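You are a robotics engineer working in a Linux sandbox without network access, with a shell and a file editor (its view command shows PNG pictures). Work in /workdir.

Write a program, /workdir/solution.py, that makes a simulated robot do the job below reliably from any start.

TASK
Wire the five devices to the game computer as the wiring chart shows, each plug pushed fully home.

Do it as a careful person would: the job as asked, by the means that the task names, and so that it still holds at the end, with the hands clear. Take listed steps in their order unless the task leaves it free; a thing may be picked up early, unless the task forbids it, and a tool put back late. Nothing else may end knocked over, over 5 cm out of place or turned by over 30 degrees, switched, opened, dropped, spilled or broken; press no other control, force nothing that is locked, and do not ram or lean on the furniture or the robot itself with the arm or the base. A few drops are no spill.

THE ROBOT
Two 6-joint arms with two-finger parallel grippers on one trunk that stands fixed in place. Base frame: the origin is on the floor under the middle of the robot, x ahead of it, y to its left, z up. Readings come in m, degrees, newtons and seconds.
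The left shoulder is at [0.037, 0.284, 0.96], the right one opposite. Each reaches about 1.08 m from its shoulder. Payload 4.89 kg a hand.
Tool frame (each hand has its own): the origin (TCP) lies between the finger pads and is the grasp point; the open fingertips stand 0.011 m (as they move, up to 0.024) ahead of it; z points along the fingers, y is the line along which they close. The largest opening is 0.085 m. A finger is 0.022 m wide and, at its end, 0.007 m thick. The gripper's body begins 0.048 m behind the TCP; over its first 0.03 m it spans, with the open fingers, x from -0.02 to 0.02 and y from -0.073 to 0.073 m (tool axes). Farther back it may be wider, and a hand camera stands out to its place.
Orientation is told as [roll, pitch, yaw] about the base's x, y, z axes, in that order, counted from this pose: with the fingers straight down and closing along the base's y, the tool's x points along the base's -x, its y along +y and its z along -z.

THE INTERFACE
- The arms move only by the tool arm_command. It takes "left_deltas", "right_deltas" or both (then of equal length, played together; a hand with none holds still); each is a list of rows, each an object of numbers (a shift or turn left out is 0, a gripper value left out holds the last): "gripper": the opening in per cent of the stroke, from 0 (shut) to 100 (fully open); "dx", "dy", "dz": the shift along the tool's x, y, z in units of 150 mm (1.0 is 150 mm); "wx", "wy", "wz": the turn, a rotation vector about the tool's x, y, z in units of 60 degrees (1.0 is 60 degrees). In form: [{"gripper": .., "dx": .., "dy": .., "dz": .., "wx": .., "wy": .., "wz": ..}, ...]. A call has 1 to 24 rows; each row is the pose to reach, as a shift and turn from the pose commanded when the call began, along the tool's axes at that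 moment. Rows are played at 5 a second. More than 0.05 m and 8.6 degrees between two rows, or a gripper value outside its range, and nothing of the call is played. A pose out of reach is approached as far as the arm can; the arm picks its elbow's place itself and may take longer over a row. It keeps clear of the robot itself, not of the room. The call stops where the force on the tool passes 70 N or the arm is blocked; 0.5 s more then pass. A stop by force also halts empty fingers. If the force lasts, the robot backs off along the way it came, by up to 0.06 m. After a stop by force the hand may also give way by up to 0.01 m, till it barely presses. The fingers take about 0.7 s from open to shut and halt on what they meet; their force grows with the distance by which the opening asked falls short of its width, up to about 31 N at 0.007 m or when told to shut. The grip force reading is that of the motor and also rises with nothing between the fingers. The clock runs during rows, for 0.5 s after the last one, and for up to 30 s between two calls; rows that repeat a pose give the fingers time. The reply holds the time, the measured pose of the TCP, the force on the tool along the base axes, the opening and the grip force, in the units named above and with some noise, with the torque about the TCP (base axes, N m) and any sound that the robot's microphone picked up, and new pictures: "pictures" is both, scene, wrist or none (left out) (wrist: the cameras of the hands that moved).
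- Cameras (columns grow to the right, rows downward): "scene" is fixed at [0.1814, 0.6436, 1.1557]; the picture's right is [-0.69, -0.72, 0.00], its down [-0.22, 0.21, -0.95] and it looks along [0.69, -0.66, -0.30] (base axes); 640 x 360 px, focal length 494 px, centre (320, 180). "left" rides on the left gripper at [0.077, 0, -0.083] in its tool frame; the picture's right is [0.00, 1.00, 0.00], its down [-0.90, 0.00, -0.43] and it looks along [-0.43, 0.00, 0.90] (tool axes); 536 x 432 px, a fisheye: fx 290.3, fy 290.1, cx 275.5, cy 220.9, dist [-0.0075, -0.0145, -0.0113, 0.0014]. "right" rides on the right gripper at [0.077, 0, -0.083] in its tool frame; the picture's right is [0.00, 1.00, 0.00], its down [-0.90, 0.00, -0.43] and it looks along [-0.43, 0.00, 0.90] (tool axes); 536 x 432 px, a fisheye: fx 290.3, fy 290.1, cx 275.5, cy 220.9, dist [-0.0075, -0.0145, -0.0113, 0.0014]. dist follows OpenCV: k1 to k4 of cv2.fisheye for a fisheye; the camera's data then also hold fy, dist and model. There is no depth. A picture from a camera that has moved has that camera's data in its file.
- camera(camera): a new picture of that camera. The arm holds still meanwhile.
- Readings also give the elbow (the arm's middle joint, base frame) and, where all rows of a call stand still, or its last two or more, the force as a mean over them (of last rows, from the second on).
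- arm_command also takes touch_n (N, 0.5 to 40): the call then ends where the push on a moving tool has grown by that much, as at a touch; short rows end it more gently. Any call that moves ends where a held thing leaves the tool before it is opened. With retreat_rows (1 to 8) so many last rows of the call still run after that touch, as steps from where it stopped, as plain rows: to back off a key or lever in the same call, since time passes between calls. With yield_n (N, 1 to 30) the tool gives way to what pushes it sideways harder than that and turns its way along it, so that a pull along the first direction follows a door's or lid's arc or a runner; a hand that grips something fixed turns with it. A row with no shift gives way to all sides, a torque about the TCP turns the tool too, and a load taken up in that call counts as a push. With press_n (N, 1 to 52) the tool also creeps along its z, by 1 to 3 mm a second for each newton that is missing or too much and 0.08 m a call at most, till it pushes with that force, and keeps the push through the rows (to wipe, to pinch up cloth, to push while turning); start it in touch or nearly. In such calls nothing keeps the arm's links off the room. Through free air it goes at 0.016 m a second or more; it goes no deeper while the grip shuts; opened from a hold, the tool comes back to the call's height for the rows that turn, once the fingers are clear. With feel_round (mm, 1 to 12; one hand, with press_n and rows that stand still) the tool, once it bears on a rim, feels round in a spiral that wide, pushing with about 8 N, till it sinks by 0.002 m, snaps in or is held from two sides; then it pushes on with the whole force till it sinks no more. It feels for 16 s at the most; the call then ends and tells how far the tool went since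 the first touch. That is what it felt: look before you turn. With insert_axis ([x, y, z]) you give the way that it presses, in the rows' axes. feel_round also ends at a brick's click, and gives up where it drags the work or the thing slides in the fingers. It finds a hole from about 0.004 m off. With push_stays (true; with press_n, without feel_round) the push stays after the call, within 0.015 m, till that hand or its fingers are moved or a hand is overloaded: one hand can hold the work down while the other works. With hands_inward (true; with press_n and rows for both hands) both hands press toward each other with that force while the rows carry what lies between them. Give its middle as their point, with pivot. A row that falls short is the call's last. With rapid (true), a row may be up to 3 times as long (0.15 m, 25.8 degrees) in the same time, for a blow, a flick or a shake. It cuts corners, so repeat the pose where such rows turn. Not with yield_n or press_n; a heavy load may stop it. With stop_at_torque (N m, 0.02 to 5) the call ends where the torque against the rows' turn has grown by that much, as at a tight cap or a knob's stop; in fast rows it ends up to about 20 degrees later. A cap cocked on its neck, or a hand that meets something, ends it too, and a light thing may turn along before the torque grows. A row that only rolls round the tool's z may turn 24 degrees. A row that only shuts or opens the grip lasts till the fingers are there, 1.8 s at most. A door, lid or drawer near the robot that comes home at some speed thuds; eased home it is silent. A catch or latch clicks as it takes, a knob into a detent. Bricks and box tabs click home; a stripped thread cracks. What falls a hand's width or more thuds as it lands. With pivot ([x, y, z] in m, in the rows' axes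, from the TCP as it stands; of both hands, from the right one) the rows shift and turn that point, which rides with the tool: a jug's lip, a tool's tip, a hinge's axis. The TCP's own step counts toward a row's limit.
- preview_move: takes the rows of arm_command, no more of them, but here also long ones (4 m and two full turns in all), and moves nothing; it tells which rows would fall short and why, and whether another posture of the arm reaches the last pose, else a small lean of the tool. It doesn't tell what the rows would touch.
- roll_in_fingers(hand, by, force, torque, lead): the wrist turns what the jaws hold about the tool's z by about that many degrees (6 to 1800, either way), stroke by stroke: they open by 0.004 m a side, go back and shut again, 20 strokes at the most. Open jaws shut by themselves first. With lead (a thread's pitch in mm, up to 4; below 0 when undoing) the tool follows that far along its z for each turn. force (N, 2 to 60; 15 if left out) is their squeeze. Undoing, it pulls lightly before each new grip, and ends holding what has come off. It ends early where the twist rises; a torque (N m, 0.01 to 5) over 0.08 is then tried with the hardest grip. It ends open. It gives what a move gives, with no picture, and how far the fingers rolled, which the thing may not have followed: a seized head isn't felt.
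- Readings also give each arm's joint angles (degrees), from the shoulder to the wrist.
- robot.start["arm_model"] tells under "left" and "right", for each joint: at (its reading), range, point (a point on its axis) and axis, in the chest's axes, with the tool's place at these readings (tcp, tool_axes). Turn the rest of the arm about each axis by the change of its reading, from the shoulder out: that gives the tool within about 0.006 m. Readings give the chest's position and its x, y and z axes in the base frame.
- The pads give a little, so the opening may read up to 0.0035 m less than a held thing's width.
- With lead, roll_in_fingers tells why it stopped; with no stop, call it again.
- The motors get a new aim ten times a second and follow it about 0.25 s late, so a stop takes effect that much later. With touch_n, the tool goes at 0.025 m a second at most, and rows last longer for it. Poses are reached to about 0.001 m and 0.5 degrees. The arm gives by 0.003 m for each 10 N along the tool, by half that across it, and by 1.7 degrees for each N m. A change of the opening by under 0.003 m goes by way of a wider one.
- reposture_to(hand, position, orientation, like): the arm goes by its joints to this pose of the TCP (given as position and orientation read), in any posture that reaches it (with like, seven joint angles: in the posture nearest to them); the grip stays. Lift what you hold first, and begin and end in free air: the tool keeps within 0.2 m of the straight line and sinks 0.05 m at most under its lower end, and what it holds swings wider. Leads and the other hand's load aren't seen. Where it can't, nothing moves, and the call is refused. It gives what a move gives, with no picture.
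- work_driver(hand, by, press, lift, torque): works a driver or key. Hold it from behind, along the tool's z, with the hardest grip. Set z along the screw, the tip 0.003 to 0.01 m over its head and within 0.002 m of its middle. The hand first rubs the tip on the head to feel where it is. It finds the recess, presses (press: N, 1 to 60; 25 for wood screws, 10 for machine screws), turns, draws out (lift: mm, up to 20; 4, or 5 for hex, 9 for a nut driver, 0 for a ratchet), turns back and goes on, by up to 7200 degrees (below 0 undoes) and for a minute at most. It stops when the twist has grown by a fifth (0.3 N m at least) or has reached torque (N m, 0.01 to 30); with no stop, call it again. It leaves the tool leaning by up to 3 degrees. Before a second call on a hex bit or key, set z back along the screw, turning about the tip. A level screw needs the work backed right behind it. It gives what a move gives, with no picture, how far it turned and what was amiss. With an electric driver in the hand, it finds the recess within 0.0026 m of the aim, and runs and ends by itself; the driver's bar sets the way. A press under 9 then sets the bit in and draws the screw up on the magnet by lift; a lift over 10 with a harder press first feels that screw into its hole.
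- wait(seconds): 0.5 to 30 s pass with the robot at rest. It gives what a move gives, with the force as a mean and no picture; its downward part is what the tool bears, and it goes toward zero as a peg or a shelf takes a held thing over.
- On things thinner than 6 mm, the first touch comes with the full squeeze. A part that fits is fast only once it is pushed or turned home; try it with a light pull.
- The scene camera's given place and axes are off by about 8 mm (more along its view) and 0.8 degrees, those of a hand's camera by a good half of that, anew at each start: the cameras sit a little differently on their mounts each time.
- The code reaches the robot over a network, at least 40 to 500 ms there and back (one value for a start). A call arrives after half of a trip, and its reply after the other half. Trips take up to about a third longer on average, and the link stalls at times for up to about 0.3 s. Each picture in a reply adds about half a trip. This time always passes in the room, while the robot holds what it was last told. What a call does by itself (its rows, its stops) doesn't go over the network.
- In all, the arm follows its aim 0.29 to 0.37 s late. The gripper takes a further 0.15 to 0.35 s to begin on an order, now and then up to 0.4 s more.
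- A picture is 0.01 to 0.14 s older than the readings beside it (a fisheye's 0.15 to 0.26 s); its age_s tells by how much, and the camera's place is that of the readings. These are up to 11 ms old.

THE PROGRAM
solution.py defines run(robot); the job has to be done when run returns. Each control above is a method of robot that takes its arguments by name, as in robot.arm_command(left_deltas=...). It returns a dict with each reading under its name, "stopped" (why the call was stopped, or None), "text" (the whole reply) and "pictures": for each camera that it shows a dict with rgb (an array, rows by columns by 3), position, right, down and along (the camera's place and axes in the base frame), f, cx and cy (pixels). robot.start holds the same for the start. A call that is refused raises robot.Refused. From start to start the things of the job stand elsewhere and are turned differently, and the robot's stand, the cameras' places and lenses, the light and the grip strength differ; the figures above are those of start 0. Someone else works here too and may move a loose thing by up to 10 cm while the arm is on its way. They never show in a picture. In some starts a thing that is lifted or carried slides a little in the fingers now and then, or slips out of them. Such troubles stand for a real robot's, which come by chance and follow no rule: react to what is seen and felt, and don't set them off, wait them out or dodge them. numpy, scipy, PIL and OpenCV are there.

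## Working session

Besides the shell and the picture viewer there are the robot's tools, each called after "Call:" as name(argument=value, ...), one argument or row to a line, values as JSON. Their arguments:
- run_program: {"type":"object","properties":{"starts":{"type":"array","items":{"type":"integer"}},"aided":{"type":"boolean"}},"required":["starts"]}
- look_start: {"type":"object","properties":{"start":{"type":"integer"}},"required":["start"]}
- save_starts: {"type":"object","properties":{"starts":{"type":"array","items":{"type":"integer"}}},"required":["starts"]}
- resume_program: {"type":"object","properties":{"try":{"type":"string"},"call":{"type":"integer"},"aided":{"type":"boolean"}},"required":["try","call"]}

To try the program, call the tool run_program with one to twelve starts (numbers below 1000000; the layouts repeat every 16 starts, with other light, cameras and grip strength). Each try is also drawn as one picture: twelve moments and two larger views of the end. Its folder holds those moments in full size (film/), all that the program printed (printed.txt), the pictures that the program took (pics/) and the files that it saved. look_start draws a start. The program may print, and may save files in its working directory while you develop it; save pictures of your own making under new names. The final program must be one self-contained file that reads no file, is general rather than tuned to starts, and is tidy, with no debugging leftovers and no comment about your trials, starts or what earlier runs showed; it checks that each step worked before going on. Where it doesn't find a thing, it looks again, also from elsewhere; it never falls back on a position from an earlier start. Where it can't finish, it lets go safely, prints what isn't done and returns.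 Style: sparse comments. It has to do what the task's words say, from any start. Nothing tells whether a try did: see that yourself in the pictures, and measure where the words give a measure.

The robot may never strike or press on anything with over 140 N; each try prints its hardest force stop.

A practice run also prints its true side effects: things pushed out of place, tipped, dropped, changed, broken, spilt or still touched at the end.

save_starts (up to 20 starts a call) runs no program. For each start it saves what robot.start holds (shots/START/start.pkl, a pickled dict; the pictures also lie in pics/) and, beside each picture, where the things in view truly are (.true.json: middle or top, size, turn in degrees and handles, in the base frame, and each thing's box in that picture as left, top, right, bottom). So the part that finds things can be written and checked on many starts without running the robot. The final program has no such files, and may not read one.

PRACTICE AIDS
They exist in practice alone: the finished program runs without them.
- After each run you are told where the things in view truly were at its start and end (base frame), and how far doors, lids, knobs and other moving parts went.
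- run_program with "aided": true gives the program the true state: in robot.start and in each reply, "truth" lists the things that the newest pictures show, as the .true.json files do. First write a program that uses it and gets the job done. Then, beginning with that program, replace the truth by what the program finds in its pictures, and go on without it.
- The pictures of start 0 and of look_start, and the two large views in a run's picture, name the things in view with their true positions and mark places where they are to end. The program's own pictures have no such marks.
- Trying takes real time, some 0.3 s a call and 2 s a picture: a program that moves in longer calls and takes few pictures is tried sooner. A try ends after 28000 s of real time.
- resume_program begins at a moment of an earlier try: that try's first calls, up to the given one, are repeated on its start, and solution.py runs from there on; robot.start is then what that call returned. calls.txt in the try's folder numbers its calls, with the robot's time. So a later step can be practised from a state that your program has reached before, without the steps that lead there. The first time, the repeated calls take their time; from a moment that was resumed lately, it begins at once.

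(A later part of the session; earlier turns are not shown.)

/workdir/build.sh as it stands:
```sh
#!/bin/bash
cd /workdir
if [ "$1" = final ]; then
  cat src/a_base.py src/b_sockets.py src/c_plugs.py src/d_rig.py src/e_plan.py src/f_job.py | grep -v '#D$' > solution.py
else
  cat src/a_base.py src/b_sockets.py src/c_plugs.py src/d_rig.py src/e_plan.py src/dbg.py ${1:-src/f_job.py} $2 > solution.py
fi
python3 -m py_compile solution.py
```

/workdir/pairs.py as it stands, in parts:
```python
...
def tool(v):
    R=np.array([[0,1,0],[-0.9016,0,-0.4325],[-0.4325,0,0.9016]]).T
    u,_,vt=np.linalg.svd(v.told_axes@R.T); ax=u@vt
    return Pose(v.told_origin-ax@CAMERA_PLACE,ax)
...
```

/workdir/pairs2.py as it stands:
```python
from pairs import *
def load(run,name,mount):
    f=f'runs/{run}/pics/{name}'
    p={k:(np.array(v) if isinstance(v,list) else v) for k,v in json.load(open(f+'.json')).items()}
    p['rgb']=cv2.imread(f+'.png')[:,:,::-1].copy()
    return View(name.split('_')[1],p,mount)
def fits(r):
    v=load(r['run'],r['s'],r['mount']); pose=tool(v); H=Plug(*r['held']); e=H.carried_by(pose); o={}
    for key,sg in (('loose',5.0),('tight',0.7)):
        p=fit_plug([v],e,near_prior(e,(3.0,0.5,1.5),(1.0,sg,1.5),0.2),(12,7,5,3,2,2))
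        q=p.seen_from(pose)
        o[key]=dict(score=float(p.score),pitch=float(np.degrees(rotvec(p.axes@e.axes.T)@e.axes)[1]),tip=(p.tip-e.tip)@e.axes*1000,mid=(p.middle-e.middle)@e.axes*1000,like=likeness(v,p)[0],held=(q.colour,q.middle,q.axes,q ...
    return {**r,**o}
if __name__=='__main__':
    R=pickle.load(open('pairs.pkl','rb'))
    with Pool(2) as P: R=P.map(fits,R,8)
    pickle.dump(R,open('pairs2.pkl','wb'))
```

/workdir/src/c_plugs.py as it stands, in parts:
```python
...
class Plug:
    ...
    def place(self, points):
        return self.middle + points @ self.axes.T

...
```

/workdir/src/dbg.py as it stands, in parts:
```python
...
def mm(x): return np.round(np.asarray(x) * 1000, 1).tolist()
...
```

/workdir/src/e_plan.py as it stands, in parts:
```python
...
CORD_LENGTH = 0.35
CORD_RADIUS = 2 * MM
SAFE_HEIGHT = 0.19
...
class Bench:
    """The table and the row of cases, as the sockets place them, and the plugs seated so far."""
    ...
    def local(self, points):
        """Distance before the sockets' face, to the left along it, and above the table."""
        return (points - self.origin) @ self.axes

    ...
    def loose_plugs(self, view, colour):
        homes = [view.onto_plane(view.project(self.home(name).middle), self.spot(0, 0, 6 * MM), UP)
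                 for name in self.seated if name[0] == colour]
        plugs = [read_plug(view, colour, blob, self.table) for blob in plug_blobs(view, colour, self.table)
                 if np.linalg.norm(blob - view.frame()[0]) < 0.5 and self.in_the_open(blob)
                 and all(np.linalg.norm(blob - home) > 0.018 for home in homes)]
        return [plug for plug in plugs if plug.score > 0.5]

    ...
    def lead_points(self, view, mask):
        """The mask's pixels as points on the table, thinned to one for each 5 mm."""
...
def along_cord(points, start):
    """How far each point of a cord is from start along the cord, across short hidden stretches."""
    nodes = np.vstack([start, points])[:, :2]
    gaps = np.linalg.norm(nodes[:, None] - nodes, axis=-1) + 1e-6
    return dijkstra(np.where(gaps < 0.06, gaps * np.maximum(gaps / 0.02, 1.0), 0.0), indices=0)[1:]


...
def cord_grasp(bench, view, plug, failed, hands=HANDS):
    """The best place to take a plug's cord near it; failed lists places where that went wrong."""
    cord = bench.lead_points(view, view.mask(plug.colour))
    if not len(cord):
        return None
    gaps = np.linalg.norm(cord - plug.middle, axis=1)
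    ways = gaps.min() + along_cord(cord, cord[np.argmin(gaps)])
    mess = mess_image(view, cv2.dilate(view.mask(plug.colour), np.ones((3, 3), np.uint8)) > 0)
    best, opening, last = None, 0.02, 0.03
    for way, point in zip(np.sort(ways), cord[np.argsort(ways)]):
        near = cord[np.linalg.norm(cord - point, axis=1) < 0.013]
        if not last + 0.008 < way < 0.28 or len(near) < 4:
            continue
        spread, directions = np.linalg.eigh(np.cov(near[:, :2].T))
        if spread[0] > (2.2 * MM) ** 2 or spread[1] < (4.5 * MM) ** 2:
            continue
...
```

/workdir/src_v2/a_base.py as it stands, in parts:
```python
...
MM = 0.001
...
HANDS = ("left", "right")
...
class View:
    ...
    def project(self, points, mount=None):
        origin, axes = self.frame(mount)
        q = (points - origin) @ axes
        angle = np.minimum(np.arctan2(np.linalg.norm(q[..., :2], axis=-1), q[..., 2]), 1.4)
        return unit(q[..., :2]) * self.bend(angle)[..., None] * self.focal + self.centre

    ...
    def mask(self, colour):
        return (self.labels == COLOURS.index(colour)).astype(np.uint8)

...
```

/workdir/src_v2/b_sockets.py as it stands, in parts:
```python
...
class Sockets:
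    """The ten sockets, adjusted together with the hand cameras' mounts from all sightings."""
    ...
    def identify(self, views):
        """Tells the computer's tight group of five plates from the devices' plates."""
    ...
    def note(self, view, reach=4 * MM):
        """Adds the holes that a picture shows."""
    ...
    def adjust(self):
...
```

```bash
cd /workdir && python3 ins_stats.py 026; grep -h '^boot' runs/026_*/out.txt | sort | uniq -c | head -8; echo; grep -n -B14 -A6 MISHAP runs/026_start431/out.txt | cut -c1-230; echo ======; grep -n -v "^   call" runs/026_start405/out.txt | grep -B9 -A9 MISHAP | cut -c1-260
```

```text
120
green 24 fail first 0 slow 6 pitch upd pct [-0.1 -0.1 -0.1 -0.   0.   0.1  0.1] lowscore 0
red 24 fail first 0 slow 1 pitch upd pct [-0.2 -0.2 -0.1  0.   0.   0.3  0.4] lowscore 1
yellow 24 fail first 0 slow 0 pitch upd pct [-0.1 -0.1 -0.1  0.   0.   0.1  0.1] lowscore 0
purple 24 fail first 0 slow 0 pitch upd pct [-0.5 -0.3 -0.1  0.   0.1  0.2  0.5] lowscore 0
blue 24 fail first 0 slow 1 pitch upd pct [-0.1 -0.1  0.   0.   0.1  0.2  0.2] lowscore 0
026_start303 green 1 1.0 0.97 -0.1 [0.4, -0.1, 0.3] 0.43 True 24.7 [0.0207, 0.0004, -0.0002] 6.8
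026_start304 blue 1 0.3 0.95 -0.0 [-0.0, 0.0, 0.1] 0.82 True 13.5 [0.0069, -0.0003, 0.0016] 6.6
026_start400 green 1 -1.0 0.84 -0.0 [0.7, -0.2, -0.1] 0.77 True 26.0 [0.0089, -0.0002, -0.0034] 9.3
026_start400 red 1 0.2 0.8 -0.0 [0.8, 0.2, -0.2] 0.5 True 10.2 [0.0084, 0.0002, 0.0037] 18.3
026_start402 green 1 -0.4 0.94 -0.0 [-0.2, 0.1, -0.1] 0.7 True 18.1 [0.0084, -0.0002, 0.0008] 7.0
026_start404 green 1 -0.5 0.58 0.0 [0.7, -0.4, -0.6] 0.62 True 17.3 [0.0075, -0.0008, 0.0009] 7.3
026_start405 green 1 -0.8 0.92 -0.1 [-0.4, -0.5, -0.3] 0.77 True 16.7 [0.0079, -0.0003, 0.0005] 20.6
026_start430 green 1 -0.3 0.76 -0.0 [0.6, 0.0, 0.3] 0.83 True 17.0 [0.0076, 0.0, 0.0007] 6.6
      3 boot 0.87
      1 boot 0.93
      4 boot 0.95
      4 boot 0.96
     16 boot 0.97
     21 boot 0.98
     43 boot 0.99
     31 boot 1.00

180-  option 4.2 4.2 ('blue', 'computer') [101.8, -143.3] [0.0, -19.0, 26.5] right fit  
181-STEP blue ('blue', 'computer') right 
182-   call 253.2 right 10 err [-0.3, -0.3, -0.1] [0.2, 0.1, -0.2] F [0.5, 0.1, 0.2] w 30.3 {}  
183-   call 253.2 left 10 err [0.1, 0.8, -0.2] [-0.4, -0.5, -0.2] F [-0.1, -0.5, 0.0] w 29.9 {}  
184-   call 255.2 right 6 err [0.7, 0.2, 0.4] [0.2, 0.1, -0.2] F [0.2, -0.3, -0.3] w 30.3 {}  
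185-hover [96.1, -140.5, 7.2] 26.9 pitch -1.0 1.00  grasp 4.9 [101.8, -143.4, 26.6] [-0.0, -19.0, 26.9] 23.3 True
186-   call 257.3 right 4 err [-1.1, -0.1, 0.0] [0.2, -0.0, -0.1] F [0.0, -0.3, 0.0] w 23.7 {}  
187-   call 258.9 right 3 err [0.3, -0.1, 2.9] [0.2, -0.0, -0.1] F [-0.3, -0.5, 4.6] w 23.7 {'touch_n': 14}  
188-   call 260.4 right 1 err [0.6, 0.7, 2.6] [0.4, -0.1, -0.0] F [-0.7, 2.3, 5.7] w 16.1 {}  
189-held [0.8, 0.6, 23.2] moved [0.6, 0.6, 0.1] [-0.3, -0.4, 0.1] fringe -0.31 score 0.92
190-corded 0.67
191-   call 264.1 right 12 err [-0.8, 0.2, -0.2] [0.1, -0.0, 0.1] F [-0.6, -0.1, 0.2] w 16.1 {}  
192-held [1.0, 0.1, 22.4] moved [-0.4, -0.5, 0.7] [-0.1, 0.2, -0.2] fringe -0.19 score 0.95
193-boot 0.98
194:MISHAP the plug has turned in the fingers
195-put down 0.3 [59.2, -122.7, 29.4] [0.3, -19.7, -0.2]
196-   call 266.9 right 4 err [-0.0, 0.3, -0.7] [0.1, -0.1, 0.1] F [-0.3, 0.8, 0.1] w 16.1 {}  
197-   call 268.6 right 2 err [-0.1, 0.3, 0.1] [0.1, -0.1, 0.1] F [0.0, 0.1, 1.9] w 16.1 {'touch_n': 14}  
198-   call 270.0 right 1 err [-0.1, 0.4, -1.1] [0.1, -0.1, 0.0] F [0.1, 0.3, 0.3] w 25.6 {}  
199-   call 271.8 right 5 err [-0.4, -0.3, -0.0] [0.1, -0.1, 0.1] F [-0.2, -0.3, -0.4] w 25.6 {}  
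200-   call 274.4 right 9 err [-0.3, 0.3, -0.3] [-0.1, 0.1, 0.1] F [0.6, -0.2, 0.0] w 25.6 {}  
======
13:mounts [[-1.2, 4.6, -0.8, -5.8, 1.9, 8.9], [-3.6, 3.1, -14.1, -0.9, -10.4, 1.2]] yc [839.5, 80.0, 776.0] yaw -0.0 65 rms 0.13598283143741297
16:loose {'green': [([28.8, 95.5], -78.2, 0.92, ''), ([89.0, 464.9], 101.6, 0.93, '')], 'red': [([170.9, 314.7], 94.3, 0.94, ''), ([148.4, -56.9], -86.7, 0.91, '')], 'yellow': [([116.3, 7.0], -85.1, 0.94, ''), ([151.5, 378.5], 97.4, 0.89, '')], 'purple': [([63
17:  option 7.1 2.3 ('green', 'computer') [60.0, 222.3] [0.0, -15.0, -48.5] left  cord tow
18:  option 12.2 0.0 ('green', 'computer') [87.0, 455.4] [0.0, -13.0, 101.6] left   tow
19:STEP green None left cord
23:MISHAP there is no room for the hand
28:loose {'green': [([28.9, 95.8], -77.8, 0.93, ''), ([88.8, 465.1], 97.7, 0.91, '')], 'red': [([171.0, 314.7], 94.4, 0.96, ''), ([148.4, -57.0], -87.0, 0.91, '')], 'yellow': [([116.4, 7.0], -84.9, 0.95, ''), ([151.6, 378.3], 97.2, 0.91, '')], 'purple': [([63.
29:  option 8.0 2.8 ('green', 'computer') [72.6, 249.1] [-0.0, -3.0, -88.2] left  cord tow
30:  option 12.0 0.0 ('green', 'computer') [87.4, 455.5] [0.0, -13.0, 97.7] left   tow
31:STEP green None left cord
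35:MISHAP there is no room for the hand
40:loose {'green': [([29.0, 95.6], -79.1, 0.92, ''), ([88.7, 464.8], 99.4, 0.91, '')], 'red': [([171.0, 314.5], 94.3, 0.97, ''), ([148.4, -56.9], -86.4, 0.95, '')], 'yellow': [([116.4, 7.0], -85.5, 0.94, ''), ([151.5, 378.2], 97.3, 0.91, '')], 'purple': [([63.
41:  option 8.4 3.0 ('green', 'computer') [64.8, 274.4] [0.0, -15.0, 55.4] left  cord tow
42:  option 12.1 0.0 ('green', 'computer') [87.1, 455.3] [-0.0, -13.0, 99.4] left   tow
43:STEP green None left cord
47:hover [29.0, 95.6, 5.9] -79.1 pitch -0.0 0.92  grasp 3.0 [66.3, 273.7, 26.3] [0.0, -15.0, 55.6] 20.0 False
51:put down 1.3 [126.3, 403.7, 27.0] [-0.0, -15.0, 55.6]
59:loose {'green': [([80.6, 229.7], -74.0, 0.92, ''), ([108.0, 596.5], 76.2, 0.79, '')], 'red': [([170.9, 314.8], 93.9, 0.94, ''), ([148.2, -56.8], -86.2, 0.94, '')], 'yellow': [([116.2, 7.1], -85.3, 0.95, ''), ([151.4, 378.6], 97.6, 0.89, '')], 'purple': [([6
60:  option 0.0 0.0 ('green', 'computer') [83.2, 239.0] [0.0, -13.0, -74.0] left fit  
61:  option 0.0 0.0 ('red', 'computer') [148.8, -47.1] [0.0, -13.0, -86.2] left fit  
```

```bash
cd /workdir && sed -n 19,46p runs/026_start405/out.txt | cut -c1-170 | grep -v loose; ls runs/026_start405/pics | grep png | sed -n 16,28p | tr '\n' ' '; cat > t405.py <<'E'
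from pairs5 import *
run='026_start405'
fs=[os.path.basename(f)[:-4] for f in sorted(glob.glob(f'runs/{run}/pics/*.png')) if 'scene' not in f and '/000_' not in f]
mounts={h:np.zeros(6) for h in HANDS}
V=[load(run,f,mounts[f.split('_')[1]]) for f in fs[:24]]
S=Sockets(mounts); assert S.identify(V[:4])
for k in range(4,12,2):
    for v in V[k:k+2]: S.note(v,10*MM)
    S.adjust()
B=Bench(S)
plug=min(B.loose_plugs(V[12],'green'),key=lambda p:B.local(p.middle)[1])
ims=[]
for f,v in list(zip(fs,V))[12:]:
    t=tool(v)
    if v.hand!='left' or t.place[2]>B.table+.15: continue
    cord=B.lead_points(v,v.mask('green')); g=cord_grasp(B,v,plug,[],['left'])
    gaps=np.linalg.norm(cord-plug.middle,axis=1); ways=gaps.min()+along_cord(cord,cord[np.argmin(gaps)])
    print(f,mm(B.local(t.place)),len(cord),g and g.cost,mm(np.percentile(ways[np.isfinite(ways)],[0,25,50,75,100])),np.isinf(ways).sum(),[(mm(B.local(p.middle)),round(p.score,2)) for p in B.loose_plugs(v,'green')])
    im=np.clip(v.rgb,0,255).astype(np.uint8)[:,:,::-1].copy()
    for u in v.project(cord): cv2.circle(im,tuple(np.round(u).astype(int).tolist()),1,(255,255,255),-1)
    ims.append(im)
cv2.imwrite('v/b.png',np.hstack(ims[:3]))
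E
python3 t405.py
```

```text
STEP green None left cord
   call 28.8 left 10 err [-1.2, -0.6, 0.0] [-0.1, -0.1, 0.1] F [0.0, 0.2, 0.0] w 30.7 {}  
   call 28.8 right 10 err [0.5, -1.9, 0.7] [0.4, -0.2, 0.1] F [-0.8, -0.6, -0.4] w 29.8 {}  
   call 30.8 left 6 err [-0.3, -0.6, -0.6] [-0.1, -0.1, 0.2] F [-0.5, 0.7, -0.5] w 30.7 {}  
MISHAP there is no room for the hand
   call 32.3 left 1 err [-0.4, -0.4, -0.6] [-0.1, -0.1, 0.1] F [-0.2, -0.3, 0.1] w 40.3 {}  
   call 34.9 left 9 err [0.3, -0.0, 0.4] [-0.1, -0.1, 0.1] F [0.1, 1.0, -0.1] w 40.3 {}  
   call 38.6 left 13 err [0.3, -0.1, 0.7] [0.1, 0.2, -0.1] F [0.8, 0.8, -0.8] w 35.6 {}  
   call 38.6 right 13 err [-0.5, -1.5, 1.1] [-0.2, 0.2, -0.2] F [0.1, -0.4, -0.3] w 35.4 {}  
  option 8.0 2.8 ('green', 'computer') [72.6, 249.1] [-0.0, -3.0, -88.2] left  cord tow
  option 12.0 0.0 ('green', 'computer') [87.4, 455.5] [0.0, -13.0, 97.7] left   tow
STEP green None left cord
   call 45.1 left 14 err [0.8, -0.6, -0.5] [0.1, 0.0, 0.0] F [-0.7, -0.4, -0.3] w 30.5 {}  
   call 45.1 right 14 err [0.3, -0.0, -0.1] [0.1, -0.1, 0.0] F [-0.4, -0.4, 0.1] w 30.0 {}  
   call 47.1 left 6 err [0.8, 0.9, -0.1] [0.1, 0.1, 0.1] F [0.8, -0.5, -0.5] w 30.5 {}  
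MISHAP there is no room for the hand
   call 48.7 left 1 err [0.7, 0.7, 0.0] [0.1, 0.1, 0.1] F [-0.1, 0.8, 0.4] w 40.5 {}  
   call 51.3 left 9 err [-0.3, 0.1, 0.5] [0.1, -0.0, 0.1] F [0.4, 0.5, -0.7] w 40.5 {}  
   call 55.9 left 17 err [-0.7, -0.5, -0.6] [-0.1, 0.1, 0.0] F [0.5, 1.2, 0.3] w 35.5 {}  
   call 55.9 right 17 err [-1.1, 0.6, -1.1] [-0.1, 0.2, -0.2] F [-0.3, 0.0, -0.3] w 35.4 {}  
  option 8.4 3.0 ('green', 'computer') [64.8, 274.4] [0.0, -15.0, 55.4] left  cord tow
  option 12.1 0.0 ('green', 'computer') [87.1, 455.3] [-0.0, -13.0, 99.4] left   tow
STEP green None left cord
   call 61.7 left 10 err [-0.2, -0.1, -1.2] [-0.1, -0.3, -0.2] F [-0.3, 0.2, 1.2] w 30.4 {}  
   call 61.7 right 10 err [1.3, -0.8, -1.0] [-0.1, -0.1, 0.0] F [0.6, 0.3, -0.4] w 29.9 {}  
   call 63.7 left 6 err [-0.3, -1.1, 0.9] [-0.1, -0.0, -0.2] F [1.0, -0.1, 0.3] w 30.4 {}  
010_left.png 010_right.png 013_left.png 017_left.png 017_right.png 020_left.png 024_left.png 024_right.png 027_left.png 039_left.png 039_right.png 042_left.png 047_left.png 013_left [60.8, 221.5, 95.0] 96 None [20.3, 20.3, 20.3, 20.3, 20.3] 95 []
020_left [72.1, 249.9, 94.0] 120 None [4.0, 14.0, 20.2, 29.9, 49.1] 78 [([29.4, 93.4, 5.9], np.float64(0.91))]
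027_left [65.6, 273.4, 96.4] 204 2.465642114113627 [4.0, 69.5, 180.0, 300.2, 411.7] 31 [([89.6, 466.1, 5.9], np.float64(0.83))]Traceback (most recent call last):
  File "/workdir/t405.py", line 17, in <module>
    gaps=np.linalg.norm(cord-plug.middle,axis=1); ways=gaps.min()+along_cord(cord,cord[np.argmin(gaps)])
                                                       ~~~~~~~~^^
    return umr_minimum(a, axis, None, out, keepdims, initial, where)
ValueError: zero-size array to reduction operation minimum which has no identity
```

View /workdir/v/b.png

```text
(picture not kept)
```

```bash
cd /workdir && python3 - <<'E'
f='src/e_plan.py'; s=open(f).read()
a='''    ways = gaps.min() + along_cord(cord, cord[np.argmin(gaps)])
'''
assert s.count(a)==1
open(f,'w').write(s.replace(a,a+'''    ways = np.where(ways < np.inf, ways, 1.2 * gaps)
'''))
E
sed -i 's/fs\[:24\]/fs[:21]/' t405.py; python3 t405.py; ./build.sh final && cp solution.py final_v3.py && md5sum solution.py && python3 -m pyflakes solution.py; awk 'length>120{print FILENAME": "FNR": "length}' solution.py; grep -n -E "log\(|draw\(|#D|open\(|_getframe|pickle" solution.py; grep -n "#" solution.py; sed -n '/def take_plug/,/def tip_over/p;/def plug_in/,/def push_home/p' solution.py
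```

```text
013_left [60.8, 221.5, 95.0] 96 2.6750711159484775 [20.3, 20.3, 20.3, 20.3, 20.3] 95 []
020_left [72.1, 249.9, 94.0] 120 2.6012307030585022 [4.0, 14.0, 20.2, 29.9, 49.1] 78 [([29.4, 93.4, 5.9], np.float64(0.91))]
027_left [65.6, 273.4, 96.4] 204 2.465642114113627 [4.0, 69.5, 180.0, 300.2, 411.7] 31 [([89.6, 466.1, 5.9], np.float64(0.83))]
197daf8cd0cc286de434a3f1f118e32b  solution.py
801:    def in_the_open(self, points, margin=0.0):
836:                 if np.linalg.norm(blob - view.frame()[0]) < 0.5 and self.in_the_open(blob)
860:        points = points[self.in_the_open(points, 8 * MM)]
417:    # Splitting off the background's hue keeps shadows from shifting the edge.
668:            # Rows count from the commanded pose, which is not told; the readings keep our copy true.
725:# Width and height in mm of the case round each socket.
819:        # The wrist gives toward the case as it pushes.
1067:        # On a short piece of cord the plug rides along more than it trails.
1105:# How far a seated plug may seem to stand out; each repeated push adds as much again.
1162:    # Looking and choosing
1245:    # Moving
1367:        # Going back the same way sheds any other cord that the fingers have dragged along.
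1390:            # A plug that binds part-way in straightens once it is let go.
1428:    # The job
1482:                # Handling the leads may loosen a seated plug, so each gets a last push.
    def take_plug(self, step):
        """Takes the plug and notes how it sits in the fingers; one that lies on its side is laid flat instead."""
        rig, hand, kind = self.rig, step.grasp.hand, step.plug.kind
        expected = squared(step.plug.seen_from(self.close_on(step.grasp)))
        width = rig.width(hand) / MM
        if not kind.round and abs(width - kind.height) < min(1.5, abs(width - kind.width)):
            self.tip_over(hand, step.plug)
            raise Mishap("the plug lay on its side")
        if abs(width - kind.width) > 2.5:
            raise Mishap("the fingers did not close on the plug alone")
        self.held = expected
        view, plug = rig.look(hand), expected.carried_by(rig.pose(hand))
        prior = near_prior(plug, (3.0, 0.7, 0.7), (1.0, 2.0, 1.0), 1.5)
        self.note_held(hand, fit_plug(view, plug, prior, HELD_REACHES))
        if likeness(view, self.carried(hand))[1] < -0.15:
            self.held = self.held.reversed()

    def carried(self, hand):
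        return self.held.carried_by(self.rig.pose(hand))

    def note_held(self, hand, plug):
        """Updates the held plug's pose in the fingers, if the picture shows it well enough."""
        if plug.score > 0.35:
            self.held = plug.seen_from(self.rig.pose(hand))

    def sits_right(self, hand, view):
        """Whether the held plug's boot shows where it should."""
        plug = self.carried(hand)
        return view.mask(plug.colour)[plug.covers(view, plug.boot_points())].mean() > 0.5

    def tip_over(self, hand, plug):
    def plug_in(self, hand, name):
        """Brings the held plug to its socket and pushes it in until it clicks."""
        rig, bench = self.rig, self.bench

        def depth():
            return (self.carried(hand).tip - bench.sockets[name]) @ bench.inward

        def entered(least):
            return depth() > least and self.sits_right(hand, rig.look(hand))

        view = self.carry(hand, bench.before_socket(self.held, name, STAND_OFF), 0.06, look=True)
        for spiral in (3, 5, 8):
            if rig.width(hand) < (self.held.kind.width - 2.5) * MM:
                raise Mishap("the plug has slipped out of the fingers")
            self.note_held(hand, fit_carried(view, self.carried(hand), bench.plate_pixels(view, name)))
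            if not (self.sits_right(hand, view) and bench.can_insert(hand, self.held, name)):
                raise Mishap("the plug has turned in the fingers")
            rig.go(hand, bench.before_socket(self.held, name, 4 * MM), step=0.007)
            clicked = rig.press(hand, bench.inward, 20, feel_round=spiral)
            clicked = clicked or (entered(2.5 * MM) and rig.press(hand, bench.inward, 28))
            # A plug that binds part-way in straightens once it is let go.
            if clicked or entered(CAUGHT):
                bench.seated.add(name)
                self.release(hand)
                if not clicked:
                    self.mend({name})
                return
            back = rig.eased(hand).shifted(-bench.inward * (max(depth(), 0.0) + 8 * MM))
            view = rig.go(hand, back, bench.before_socket(self.held, name, STAND_OFF), step=0.007, look=True)
        raise Mishap("the plug did not click in")
    def push_home(self, name, out):
python3.13: No module named pyflakes
```

```bash
cd /workdir && sed -i 's/ways = np.where(ways < np.inf, ways, 1.2 \* gaps)/ways = np.where(ways < np.inf, ways, gaps + HIDDEN_STRETCH)/; s/np.where(gaps < 0.06, gaps \* np.maximum/np.where(gaps < HIDDEN_STRETCH, gaps * np.maximum/; s/^CORD_RADIUS = 2 \* MM$/CORD_RADIUS = 2 * MM\nHIDDEN_STRETCH = 0.06/' src/e_plan.py && grep -n HIDDEN src/e_plan.py && python3 t405.py && ./build.sh final && cp solution.py final_v3.py && md5sum solution.py && awk 'length>120{print FILENAME": "FNR": "length}' solution.py; python3 - <<'E'
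import ast,builtins,symtable
src=open('/workdir/solution.py').read()
top=symtable.symtable(src,'s','exec'); names={s.get_name() for s in top.get_symbols() if s.is_assigned() or s.is_imported()}|set(dir(builtins))
used=set()
def walk(t):
    for s in t.get_symbols():
        if s.is_referenced() and (s.is_global() or t is top):
            used.add(s.get_name())
            if s.get_name() not in names: print('undefined',s.get_name(),t.get_name())
    for c in t.get_children(): walk(c)
walk(top); print('unused',names-set(dir(builtins))-used)
tree=ast.parse(src); attrs={n.attr for n in ast.walk(tree) if isinstance(n,ast.Attribute)}
print('unused methods',[f.name for c in tree.body if isinstance(c,ast.ClassDef) for f in c.body if isinstance(f,ast.FunctionDef) and f.name not in attrs and not f.name.startswith('__')])
E
```

```text
9:HIDDEN_STRETCH = 0.06
157:    return dijkstra(np.where(gaps < HIDDEN_STRETCH, gaps * np.maximum(gaps / 0.02, 1.0), 0.0), indices=0)[1:]
275:    ways = np.where(ways < np.inf, ways, gaps + HIDDEN_STRETCH)
013_left [60.8, 221.5, 95.0] 96 3.0717114228034452 [20.3, 20.3, 20.3, 20.3, 20.3] 95 []
020_left [72.1, 249.9, 94.0] 120 3.0501053652754173 [4.0, 14.0, 20.2, 29.9, 49.1] 78 [([29.4, 93.4, 5.9], np.float64(0.91))]
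027_left [65.6, 273.4, 96.4] 204 2.465642114113627 [4.0, 69.5, 180.0, 300.2, 411.7] 31 [([89.6, 466.1, 5.9], np.float64(0.83))]
3ef7ad0e1941fc168c3d6a45772a7456  solution.py
unused {'run'}
unused methods []
```

Call:
run_program(
  starts=[406,407,408,409,410,411,412,413,446,447,462,463],
)

```text
start 406: the program ran to its end; ended at 651 s after 243 calls; force stops 0; side effects: none; picture: runs/027_start406/film.png
truly, at the start (base frame, m): green lead middle [0.657, 0.01, 0.743]; green plug middle [0.645, -0.178, 0.746], turned 176.0 degrees; green plug middle [0.669, 0.197, 0.746], turned -4.0 degrees; red lead middle [0.754, 0.097, 0.743]; red plug middle [0.752, -0.089, 0.745], turned 179.0 degrees; red plug middle [0.756, 0.282, 0.745], turned -1.0 degrees; yellow lead middle [0.702, -0.002, 0.743]; yellow plug middle [0.694, -0.187, 0.746], turned 177.0 degrees; yellow plug middle [0.711, 0.184, 0.746], turned -3.0 degrees; purple lead middle [0.809, -0.4, 0.745]; purple plug middle [0.79, -0.213, 0.746], turned 10.0 degrees; purple plug middle [0.855, -0.578, 0.746], turned -170.0 degrees; blue lead middle [0.775, -0.351, 0.743]; blue plug middle [0.744, -0.166, 0.747], turned 9.0 degrees; blue plug middle [0.805, -0.536, 0.747], turned -171.0 degrees
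truly, at the end (base frame, m): green lead middle [0.749, 0.102, 0.762]; green plug middle [0.828, -0.028, 0.776], turned -91.0 degrees; green plug middle [0.828, 0.225, 0.776], turned -90.0 degrees; red lead middle [0.744, 0.042, 0.759]; red plug middle [0.825, -0.074, 0.776], turned -90.0 degrees; red plug middle [0.825, 0.152, 0.776], turned -90.0 degrees; yellow lead middle [0.735, -0.028, 0.757]; yellow plug middle [0.826, -0.12, 0.776], turned -91.0 degrees; yellow plug middle [0.826, 0.067, 0.775], turned -90.0 degrees; purple lead middle [0.727, -0.267, 0.759]; purple plug middle [0.825, -0.166, 0.776], turned -90.0 degrees; purple plug middle [0.825, -0.317, 0.776], turned -90.0 degrees; blue lead middle [0.746, -0.331, 0.757]; blue plug middle [0.827, -0.212, 0.776], turned -90.0 degrees; blue plug middle [0.827, -0.45, 0.776], turned -90.0 degrees; wiring chart middle [1.081, -0.148, 0.926], turned -77.0 degrees
All ten plugs are home.

start 407: the program ran to its end; ended at 583 s after 231 calls; force stops 0; side effects: none; picture: runs/027_start407/film.png
truly, at the start (base frame, m): green lead middle [0.86, 0.192, 0.743]; green plug middle [0.847, 0.004, 0.746], turned 171.0 degrees; green plug middle [0.908, 0.375, 0.746], turned -9.0 degrees; red lead middle [0.693, 0.078, 0.743]; red plug middle [0.69, -0.108, 0.745], turned 179.0 degrees; red plug middle [0.696, 0.263, 0.745], turned -1.0 degrees; yellow lead middle [0.769, 0.175, 0.743]; yellow plug middle [0.758, -0.01, 0.746], turned 177.0 degrees; yellow plug middle [0.781, 0.361, 0.746], turned -3.0 degrees; purple lead middle [0.77, -0.272, 0.744]; purple plug middle [0.821, -0.094, 0.746], turned -16.0 degrees; purple plug middle [0.715, -0.449, 0.746], turned 163.0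 degrees; blue lead middle [0.79, -0.315, 0.743]; blue plug middle [0.768, -0.129, 0.747], turned 6.0 degrees; blue plug middle [0.813, -0.501, 0.747], turned -173.0 degrees
truly, at the end (base frame, m): green lead middle [0.8, 0.139, 0.76]; green plug middle [0.878, 0.022, 0.776], turned -90.0 degrees; green plug middle [0.878, 0.275, 0.776], turned -90.0 degrees; red lead middle [0.791, 0.09, 0.757]; red plug middle [0.876, -0.024, 0.776], turned -90.0 degrees; red plug middle [0.875, 0.202, 0.776], turned -90.0 degrees; yellow lead middle [0.797, 0.05, 0.757]; yellow plug middle [0.876, -0.07, 0.776], turned -91.0 degrees; yellow plug middle [0.876, 0.117, 0.776], turned -91.0 degrees; purple lead middle [0.787, -0.211, 0.758]; purple plug middle [0.876, -0.116, 0.776], turned -90.0 degrees; purple plug middle [0.876, -0.267, 0.776], turned -90.0 degrees; blue lead middle [0.796, -0.276, 0.756]; blue plug middle [0.877, -0.162, 0.776], turned -90.0 degrees; blue plug middle [0.878, -0.4, 0.776], turned -90.0 degrees; wiring chart middle [1.153, -0.053, 0.926], turned -106.0 degrees
All ten plugs are home.

start 408: the program ran to its end; ended at 628 s after 244 calls; force stops 0; side effects: none; picture: runs/027_start408/film.png
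truly, at the start (base frame, m): green lead middle [0.801, 0.252, 0.743]; green plug middle [0.815, 0.065, 0.746], turned -177.0 degrees; green plug middle [0.797, 0.44, 0.746], turned 3.0 degrees; red lead middle [0.74, 0.231, 0.743]; red plug middle [0.74, 0.045, 0.745], turned 180.0 degrees; red plug middle [0.74, 0.416, 0.745], turned 0.0 degrees; yellow lead middle [0.682, 0.137, 0.743]; yellow plug middle [0.675, -0.049, 0.746], turned 178.0 degrees; yellow plug middle [0.688, 0.322, 0.746], turned -2.0 degrees; purple lead middle [0.812, -0.293, 0.743]; purple plug middle [0.807, -0.106, 0.746], turned 7.0 degrees; purple plug middle [0.853, -0.474, 0.746], turned -173.0 degrees; blue lead middle [0.685, -0.246, 0.743]; blue plug middle [0.639, -0.064, 0.747], turned 14.0 degrees; blue plug middle [0.731, -0.428, 0.747], turned -166.0 degrees
truly, at the end (base frame, m): green lead middle [0.751, 0.2, 0.758]; green plug middle [0.828, 0.072, 0.776], turned -91.0 degrees; green plug middle [0.828, 0.325, 0.776], turned -91.0 degrees; red lead middle [0.743, 0.136, 0.763]; red plug middle [0.825, 0.026, 0.776], turned -90.0 degrees; red plug middle [0.825, 0.252, 0.776], turned -90.0 degrees; yellow lead middle [0.734, 0.074, 0.757]; yellow plug middle [0.825, -0.019, 0.775], turned -93.0 degrees; yellow plug middle [0.826, 0.167, 0.776], turned -91.0 degrees; purple lead middle [0.73, -0.152, 0.758]; purple plug middle [0.825, -0.066, 0.776], turned -90.0 degrees; purple plug middle [0.825, -0.217, 0.776], turned -90.0 degrees; blue lead middle [0.744, -0.23, 0.764]; blue plug middle [0.827, -0.112, 0.776], turned -90.0 degrees; blue plug middle [0.827, -0.35, 0.776], turned -91.0 degrees; wiring chart middle [1.067, 0.051, 0.926], turned -85.0 degrees
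All ten plugs are home.

start 409: the program ran to its end; ended at 594 s after 230 calls; force stops 0; side effects: none; picture: runs/027_start409/film.png
truly, at the start (base frame, m): green lead middle [0.831, 0.152, 0.743]; green plug middle [0.832, -0.036, 0.746], turned -179.0 degrees; green plug middle [0.829, 0.34, 0.746], turned 1.0 degrees; red lead middle [0.699, 0.105, 0.743]; red plug middle [0.713, -0.08, 0.745], turned -176.0 degrees; red plug middle [0.686, 0.29, 0.745], turned 4.0 degrees; yellow lead middle [0.778, 0.102, 0.743]; yellow plug middle [0.789, -0.083, 0.746], turned -177.0 degrees; yellow plug middle [0.768, 0.288, 0.746], turned 3.0 degrees; purple lead middle [0.863, -0.359, 0.743]; purple plug middle [0.837, -0.171, 0.746], turned 16.0 degrees; purple plug middle [0.937, -0.528, 0.746], turned -164.0 degrees; blue lead middle [0.815, -0.375, 0.743]; blue plug middle [0.777, -0.191, 0.747], turned 12.0 degrees; blue plug middle [0.853, -0.558, 0.747], turned -168.0 degrees
truly, at the end (base frame, m): green lead middle [0.801, 0.151, 0.759]; green plug middle [0.878, 0.022, 0.776], turned -90.0 degrees; green plug middle [0.878, 0.275, 0.776], turned -91.0 degrees; red lead middle [0.792, 0.089, 0.758]; red plug middle [0.875, -0.024, 0.775], turned -90.0 degrees; red plug middle [0.875, 0.202, 0.776], turned -90.0 degrees; yellow lead middle [0.785, 0.019, 0.758]; yellow plug middle [0.876, -0.07, 0.776], turned -91.0 degrees; yellow plug middle [0.876, 0.117, 0.776], turned -91.0 degrees; purple lead middle [0.781, -0.209, 0.757]; purple plug middle [0.875, -0.115, 0.776], turned -91.0 degrees; purple plug middle [0.875, -0.267, 0.775], turned -90.0 degrees; blue lead middle [0.795, -0.28, 0.763]; blue plug middle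 [0.877, -0.162, 0.776], turned -91.0 degrees; blue plug middle [0.877, -0.4, 0.776], turned -90.0 degrees; wiring chart middle [1.151, -0.053, 0.926], turned -81.0 degrees
All ten plugs are home.

start 410: the program ran to its end; ended at 595 s after 220 calls; force stops 0; side effects: none; picture: runs/027_start410/film.png
truly, at the start (base frame, m): green lead middle [0.857, 0.258, 0.743]; green plug middle [0.851, 0.07, 0.746], turned 174.0 degrees; green plug middle [0.892, 0.444, 0.746], turned -6.0 degrees; red lead middle [0.805, 0.226, 0.743]; red plug middle [0.802, 0.041, 0.745], turned 179.0 degrees; red plug middle [0.807, 0.412, 0.745], turned -1.0 degrees; yellow lead middle [0.767, 0.26, 0.743]; yellow plug middle [0.771, 0.075, 0.746], turned -179.0 degrees; yellow plug middle [0.764, 0.446, 0.746], turned 1.0 degrees; purple lead middle [0.83, -0.225, 0.743]; purple plug middle [0.835, -0.039, 0.746], turned -1.0 degrees; purple plug middle [0.825, -0.41, 0.746], turned 179.0 degrees; blue lead middle [0.753, -0.249, 0.743]; blue plug middle [0.732, -0.063, 0.747], turned 6.0 degrees; blue plug middle [0.773, -0.436, 0.747], turned -174.0 degrees
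truly, at the end (base frame, m): green lead middle [0.799, 0.2, 0.759]; green plug middle [0.878, 0.072, 0.776], turned -90.0 degrees; green plug middle [0.878, 0.325, 0.776], turned -91.0 degrees; red lead middle [0.794, 0.144, 0.757]; red plug middle [0.875, 0.026, 0.776], turned -90.0 degrees; red plug middle [0.876, 0.252, 0.776], turned -90.0 degrees; yellow lead middle [0.785, 0.073, 0.758]; yellow plug middle [0.876, -0.019, 0.776], turned -92.0 degrees; yellow plug middle [0.876, 0.167, 0.776], turned -91.0 degrees; purple lead middle [0.782, -0.147, 0.758]; purple plug middle [0.875, -0.066, 0.776], turned -90.0 degrees; purple plug middle [0.876, -0.217, 0.776], turned -90.0 degrees; blue lead middle [0.795, -0.229, 0.763]; blue plug middle [0.877, -0.112, 0.776], turned -90.0 degrees; blue plug middle [0.877, -0.35, 0.776], turned -90.0 degrees; wiring chart middle [1.172, -0.066, 0.926], turned -72.0 degrees
All ten plugs are home.

start 411: the program ran to its end; ended at 568 s after 222 calls; force stops 0; side effects: none; picture: runs/027_start411/film.png
truly, at the start (base frame, m): green lead middle [0.802, 0.356, 0.743]; green plug middle [0.799, 0.168, 0.746], turned 177.0 degrees; green plug middle [0.816, 0.544, 0.746], turned -3.0 degrees; red lead middle [0.746, 0.341, 0.743]; red plug middle [0.756, 0.156, 0.745], turned -177.0 degrees; red plug middle [0.736, 0.527, 0.745], turned 3.0 degrees; yellow lead middle [0.72, 0.246, 0.743]; yellow plug middle [0.748, 0.063, 0.746], turned -175.0 degrees; yellow plug middle [0.713, 0.432, 0.746], turned 5.0 degrees; purple lead middle [0.659, -0.088, 0.743]; purple plug middle [0.639, 0.096, 0.746], turned 6.0 degrees; purple plug middle [0.68, -0.272, 0.746], turned -174.0 degrees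; blue lead middle [0.773, -0.189, 0.743]; blue plug middle [0.742, -0.004, 0.747], turned 9.0 degrees; blue plug middle [0.803, -0.374, 0.747], turned -171.0 degrees
truly, at the end (base frame, m): green lead middle [0.75, 0.301, 0.757]; green plug middle [0.828, 0.172, 0.776], turned -91.0 degrees; green plug middle [0.828, 0.425, 0.776], turned -91.0 degrees; red lead middle [0.743, 0.239, 0.759]; red plug middle [0.825, 0.126, 0.776], turned -90.0 degrees; red plug middle [0.825, 0.352, 0.776], turned -91.0 degrees; yellow lead middle [0.734, 0.17, 0.758]; yellow plug middle [0.826, 0.08, 0.775], turned -91.0 degrees; yellow plug middle [0.826, 0.267, 0.776], turned -91.0 degrees; purple lead middle [0.731, -0.047, 0.758]; purple plug middle [0.825, 0.034, 0.776], turned -90.0 degrees; purple plug middle [0.825, -0.117, 0.776], turned -90.0 degrees; blue lead middle [0.746, -0.129, 0.758]; blue plug middle [0.827, -0.012, 0.776], turned -91.0 degrees; blue plug middle [0.827, -0.25, 0.776], turned -91.0 degrees; wiring chart middle [1.056, 0.077, 0.926], turned -89.0 degrees
All ten plugs are home.

start 412: the program ran to its end; ended at 666 s after 250 calls; force stops 0; side effects: none; picture: runs/027_start412/film.png
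truly, at the start (base frame, m): green lead middle [0.816, 0.205, 0.744]; green plug middle [0.817, 0.018, 0.746], turned 177.0 degrees; green plug middle [0.836, 0.393, 0.746], turned -3.0 degrees; red lead middle [0.749, 0.185, 0.743]; red plug middle [0.752, 0.0, 0.745], turned -179.0 degrees; red plug middle [0.747, 0.371, 0.745], turned 1.0 degrees; yellow lead middle [0.68, 0.113, 0.743]; yellow plug middle [0.654, -0.07, 0.746], turned 172.0 degrees; yellow plug middle [0.705, 0.297, 0.746], turned -8.0 degrees; purple lead middle [0.772, -0.33, 0.743]; purple plug middle [0.762, -0.145, 0.746], turned 3.0 degrees; purple plug middle [0.782, -0.515, 0.746], turned -177.0 degrees; blue lead middle [0.707, -0.347, 0.743]; blue plug middle [0.704, -0.159, 0.747], turned 1.0 degrees; blue plug middle [0.71, -0.534, 0.747], turned -179.0 degrees
truly, at the end (base frame, m): green lead middle [0.75, 0.15, 0.76]; green plug middle [0.828, 0.022, 0.776], turned -91.0 degrees; green plug middle [0.828, 0.275, 0.776], turned -91.0 degrees; red lead middle [0.743, 0.091, 0.757]; red plug middle [0.825, -0.024, 0.776], turned -90.0 degrees; red plug middle [0.825, 0.202, 0.776], turned -90.0 degrees; yellow lead middle [0.735, 0.019, 0.758]; yellow plug middle [0.825, -0.069, 0.775], turned -92.0 degrees; yellow plug middle [0.826, 0.117, 0.776], turned -91.0 degrees; purple lead middle [0.732, -0.197, 0.758]; purple plug middle [0.825, -0.116, 0.776], turned -90.0 degrees; purple plug middle [0.825, -0.267, 0.776], turned -90.0 degrees; blue lead middle [0.745, -0.279, 0.763]; blue plug middle [0.827, -0.162, 0.776], turned -91.0 degrees; blue plug middle [0.827, -0.4, 0.776], turned -90.0 degrees; wiring chart middle [1.11, 0.006, 0.926], turned -80.0 degrees
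blue lead: stopped in row 10 (right hand): the held thing left the tool; the commanded pose is now the measured one
All ten plugs are home.

start 413: the program ran to its end; ended at 522 s after 208 calls; force stops 0; side effects: none; picture: runs/027_start413/film.png
truly, at the start (base frame, m): green lead middle [0.713, 0.123, 0.743]; green plug middle [0.648, -0.052, 0.746], turned 164.0 degrees; green plug middle [0.798, 0.289, 0.746], turned -31.0 degrees; red lead middle [0.636, -0.002, 0.743]; red plug middle [0.627, -0.187, 0.745], turned 177.0 degrees; red plug middle [0.644, 0.183, 0.745], turned -3.0 degrees; yellow lead middle [0.726, 0.144, 0.745]; yellow plug middle [0.711, -0.039, 0.746], turned 169.0 degrees; yellow plug middle [0.702, 0.327, 0.746], turned 16.0 degrees; purple lead middle [0.769, -0.324, 0.743]; purple plug middle [0.768, -0.139, 0.746], turned 0.0 degrees; purple plug middle [0.77, -0.51, 0.746], turned -180.0 degrees; blue lead middle [0.695, -0.338, 0.743]; blue plug middle [0.677, -0.152, 0.747], turned 6.0 degrees; blue plug middle [0.713, -0.525, 0.747], turned -174.0 degrees
truly, at the end (base frame, m): green lead middle [0.75, 0.102, 0.76]; green plug middle [0.828, -0.028, 0.776], turned -91.0 degrees; green plug middle [0.828, 0.225, 0.776], turned -91.0 degrees; red lead middle [0.741, 0.039, 0.762]; red plug middle [0.825, -0.074, 0.776], turned -90.0 degrees; red plug middle [0.826, 0.152, 0.776], turned -90.0 degrees; yellow lead middle [0.736, -0.028, 0.756]; yellow plug middle [0.826, -0.12, 0.776], turned -91.0 degrees; yellow plug middle [0.826, 0.067, 0.776], turned -91.0 degrees; purple lead middle [0.732, -0.246, 0.758]; purple plug middle [0.825, -0.166, 0.776], turned -90.0 degrees; purple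 plug middle [0.826, -0.317, 0.776], turned -90.0 degrees; blue lead middle [0.745, -0.329, 0.763]; blue plug middle [0.827, -0.212, 0.776], turned -90.0 degrees; blue plug middle [0.828, -0.45, 0.776], turned -90.0 degrees; wiring chart middle [1.107, -0.06, 0.926], turned -101.0 degrees
All ten plugs are home.

start 446: the program ran to its end; ended at 562 s after 208 calls; force stops 0; side effects: none; picture: runs/027_start446/film.png
truly, at the start (base frame, m): green lead middle [0.79, 0.373, 0.743]; green plug middle [0.787, 0.185, 0.746], turned 179.0 degrees; green plug middle [0.793, 0.561, 0.746], turned -1.0 degrees; red lead middle [0.792, 0.357, 0.744]; red plug middle [0.745, 0.178, 0.745], turned 163.0 degrees; red plug middle [0.851, 0.534, 0.745], turned -17.0 degrees; yellow lead middle [0.684, 0.227, 0.743]; yellow plug middle [0.697, 0.042, 0.746], turned -176.0 degrees; yellow plug middle [0.672, 0.412, 0.746], turned 4.0 degrees; purple lead middle [0.661, -0.043, 0.743]; purple plug middle [0.657, 0.142, 0.746], turned 1.0 degrees; purple plug middle [0.664, -0.229, 0.746], turned -179.0 degrees; blue lead middle [0.761, -0.18, 0.743]; blue plug middle [0.748, 0.007, 0.747], turned 4.0 degrees; blue plug middle [0.774, -0.367, 0.747], turned -176.0 degrees
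truly, at the end (base frame, m): green lead middle [0.751, 0.301, 0.758]; green plug middle [0.828, 0.172, 0.776], turned -91.0 degrees; green plug middle [0.828, 0.425, 0.776], turned -91.0 degrees; red lead middle [0.744, 0.237, 0.761]; red plug middle [0.825, 0.126, 0.776], turned -90.0 degrees; red plug middle [0.825, 0.352, 0.776], turned -90.0 degrees; yellow lead middle [0.735, 0.175, 0.756]; yellow plug middle [0.826, 0.08, 0.775], turned -90.0 degrees; yellow plug middle [0.826, 0.267, 0.776], turned -91.0 degrees; purple lead middle [0.731, -0.051, 0.758]; purple plug middle [0.825, 0.034, 0.776], turned -90.0 degrees; purple plug middle [0.825, -0.117, 0.776], turned -90.0 degrees; blue lead middle [0.746, -0.132, 0.758]; blue plug middle [0.828, -0.012, 0.776], turned -90.0 degrees; blue plug middle [0.827, -0.25, 0.776], turned -90.0 degrees; wiring chart middle [1.102, 0.13, 0.926], turned -103.0 degrees
All ten plugs are home.

start 447: the program ran to its end; ended at 601 s after 241 calls; force stops 0; side effects: none; picture: runs/027_start447/film.png
truly, at the start (base frame, m): green lead middle [0.862, 0.243, 0.743]; green plug middle [0.861, 0.056, 0.746], turned 175.0 degrees; green plug middle [0.894, 0.43, 0.746], turned -5.0 degrees; red lead middle [0.756, 0.161, 0.744]; red plug middle [0.701, -0.017, 0.745], turned 160.0 degrees; red plug middle [0.804, 0.34, 0.745], turned -14.0 degrees; yellow lead middle [0.721, 0.166, 0.743]; yellow plug middle [0.765, -0.009, 0.746], turned -168.0 degrees; yellow plug middle [0.688, 0.346, 0.746], turned 8.0 degrees; purple lead middle [0.83, -0.259, 0.744]; purple plug middle [0.826, -0.075, 0.746], turned 1.0 degrees; purple plug middle [0.829, -0.444, 0.746], turned 177.0 degrees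; blue lead middle [0.848, -0.331, 0.744]; blue plug middle [0.858, -0.145, 0.748], turned -5.0 degrees; blue plug middle [0.835, -0.517, 0.747], turned 176.0 degrees
truly, at the end (base frame, m): green lead middle [0.8, 0.2, 0.758]; green plug middle [0.878, 0.072, 0.776], turned -90.0 degrees; green plug middle [0.878, 0.325, 0.776], turned -91.0 degrees; red lead middle [0.794, 0.142, 0.756]; red plug middle [0.875, 0.026, 0.776], turned -90.0 degrees; red plug middle [0.876, 0.252, 0.776], turned -90.0 degrees; yellow lead middle [0.785, 0.071, 0.758]; yellow plug middle [0.876, -0.02, 0.776], turned -91.0 degrees; yellow plug middle [0.876, 0.167, 0.776], turned -91.0 degrees; purple lead middle [0.789, -0.159, 0.757]; purple plug middle [0.875, -0.066, 0.776], turned -90.0 degrees; purple plug middle [0.876, -0.217, 0.776], turned -90.0 degrees; blue lead middle [0.796, -0.225, 0.76]; blue plug middle [0.877, -0.112, 0.776], turned -90.0 degrees; blue plug middle [0.877, -0.35, 0.776], turned -90.0 degrees; wiring chart middle [1.121, 0.11, 0.926], turned -102.0 degrees
All ten plugs are home.

start 462: the program ran to its end; ended at 603 s after 239 calls; force stops 0; side effects: none; picture: runs/027_start462/film.png
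truly, at the start (base frame, m): green lead middle [0.79, 0.373, 0.743]; green plug middle [0.787, 0.185, 0.746], turned 179.0 degrees; green plug middle [0.793, 0.561, 0.746], turned -1.0 degrees; red lead middle [0.792, 0.357, 0.744]; red plug middle [0.745, 0.178, 0.745], turned 163.0 degrees; red plug middle [0.851, 0.534, 0.745], turned -17.0 degrees; yellow lead middle [0.684, 0.227, 0.743]; yellow plug middle [0.697, 0.042, 0.746], turned -176.0 degrees; yellow plug middle [0.672, 0.412, 0.746], turned 4.0 degrees; purple lead middle [0.661, -0.043, 0.743]; purple plug middle [0.657, 0.142, 0.746], turned 1.0 degrees; purple plug middle [0.664, -0.229, 0.746], turned -179.0 degrees; blue lead middle [0.761, -0.18, 0.743]; blue plug middle [0.748, 0.007, 0.747], turned 4.0 degrees; blue plug middle [0.774, -0.367, 0.747], turned -176.0 degrees
truly, at the end (base frame, m): green lead middle [0.755, 0.284, 0.77]; green plug middle [0.828, 0.172, 0.776], turned -91.0 degrees; green plug middle [0.828, 0.425, 0.776], turned -90.0 degrees; red lead middle [0.746, 0.244, 0.761]; red plug middle [0.825, 0.126, 0.775], turned -90.0 degrees; red plug middle [0.825, 0.352, 0.776], turned -90.0 degrees; yellow lead middle [0.737, 0.168, 0.758]; yellow plug middle [0.826, 0.08, 0.775], turned -91.0 degrees; yellow plug middle [0.826, 0.267, 0.776], turned -91.0 degrees; purple lead middle [0.732, -0.047, 0.757]; purple plug middle [0.825, 0.034, 0.775], turned -90.0 degrees; purple plug middle [0.826, -0.117, 0.776], turned -90.0 degrees; blue lead middle [0.746, -0.129, 0.758]; blue plug middle [0.827, -0.012, 0.776], turned -89.0 degrees; blue plug middle [0.827, -0.25, 0.776], turned -90.0 degrees; wiring chart middle [1.102, 0.13, 0.926], turned -103.0 degrees
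red lead: a finger came down on something
All ten plugs are home.

start 463: the program ran to its end; ended at 691 s after 242 calls; force stops 0; side effects: none; picture: runs/027_start463/film.png
truly, at the start (base frame, m): green lead middle [0.862, 0.243, 0.743]; green plug middle [0.861, 0.056, 0.746], turned 175.0 degrees; green plug middle [0.894, 0.43, 0.746], turned -5.0 degrees; red lead middle [0.756, 0.161, 0.744]; red plug middle [0.701, -0.017, 0.745], turned 160.0 degrees; red plug middle [0.804, 0.34, 0.745], turned -14.0 degrees; yellow lead middle [0.721, 0.166, 0.743]; yellow plug middle [0.765, -0.009, 0.746], turned -168.0 degrees; yellow plug middle [0.688, 0.346, 0.746], turned 8.0 degrees; purple lead middle [0.83, -0.259, 0.744]; purple plug middle [0.826, -0.075, 0.746], turned 1.0 degrees; purple plug middle [0.829, -0.444, 0.746], turned 177.0 degrees; blue lead middle [0.848, -0.331, 0.744]; blue plug middle [0.858, -0.145, 0.748], turned -5.0 degrees; blue plug middle [0.835, -0.517, 0.747], turned 176.0 degrees
truly, at the end (base frame, m): green lead middle [0.8, 0.199, 0.758]; green plug middle [0.878, 0.072, 0.776], turned -90.0 degrees; green plug middle [0.878, 0.325, 0.776], turned -91.0 degrees; red lead middle [0.794, 0.143, 0.756]; red plug middle [0.875, 0.026, 0.776], turned -90.0 degrees; red plug middle [0.875, 0.252, 0.776], turned -90.0 degrees; yellow lead middle [0.786, 0.071, 0.758]; yellow plug middle [0.876, -0.02, 0.776], turned -91.0 degrees; yellow plug middle [0.876, 0.167, 0.776], turned -91.0 degrees; purple lead middle [0.789, -0.158, 0.756]; purple plug middle [0.875, -0.066, 0.776], turned -90.0 degrees; purple plug middle [0.875, -0.217, 0.776], turned -90.0 degrees; blue lead middle [0.797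, -0.224, 0.759]; blue plug middle [0.877, -0.112, 0.776], turned -90.0 degrees; blue plug middle [0.877, -0.35, 0.776], turned -90.0 degrees; wiring chart middle [1.121, 0.11, 0.926], turned -102.0 degrees
All ten plugs are home.
```

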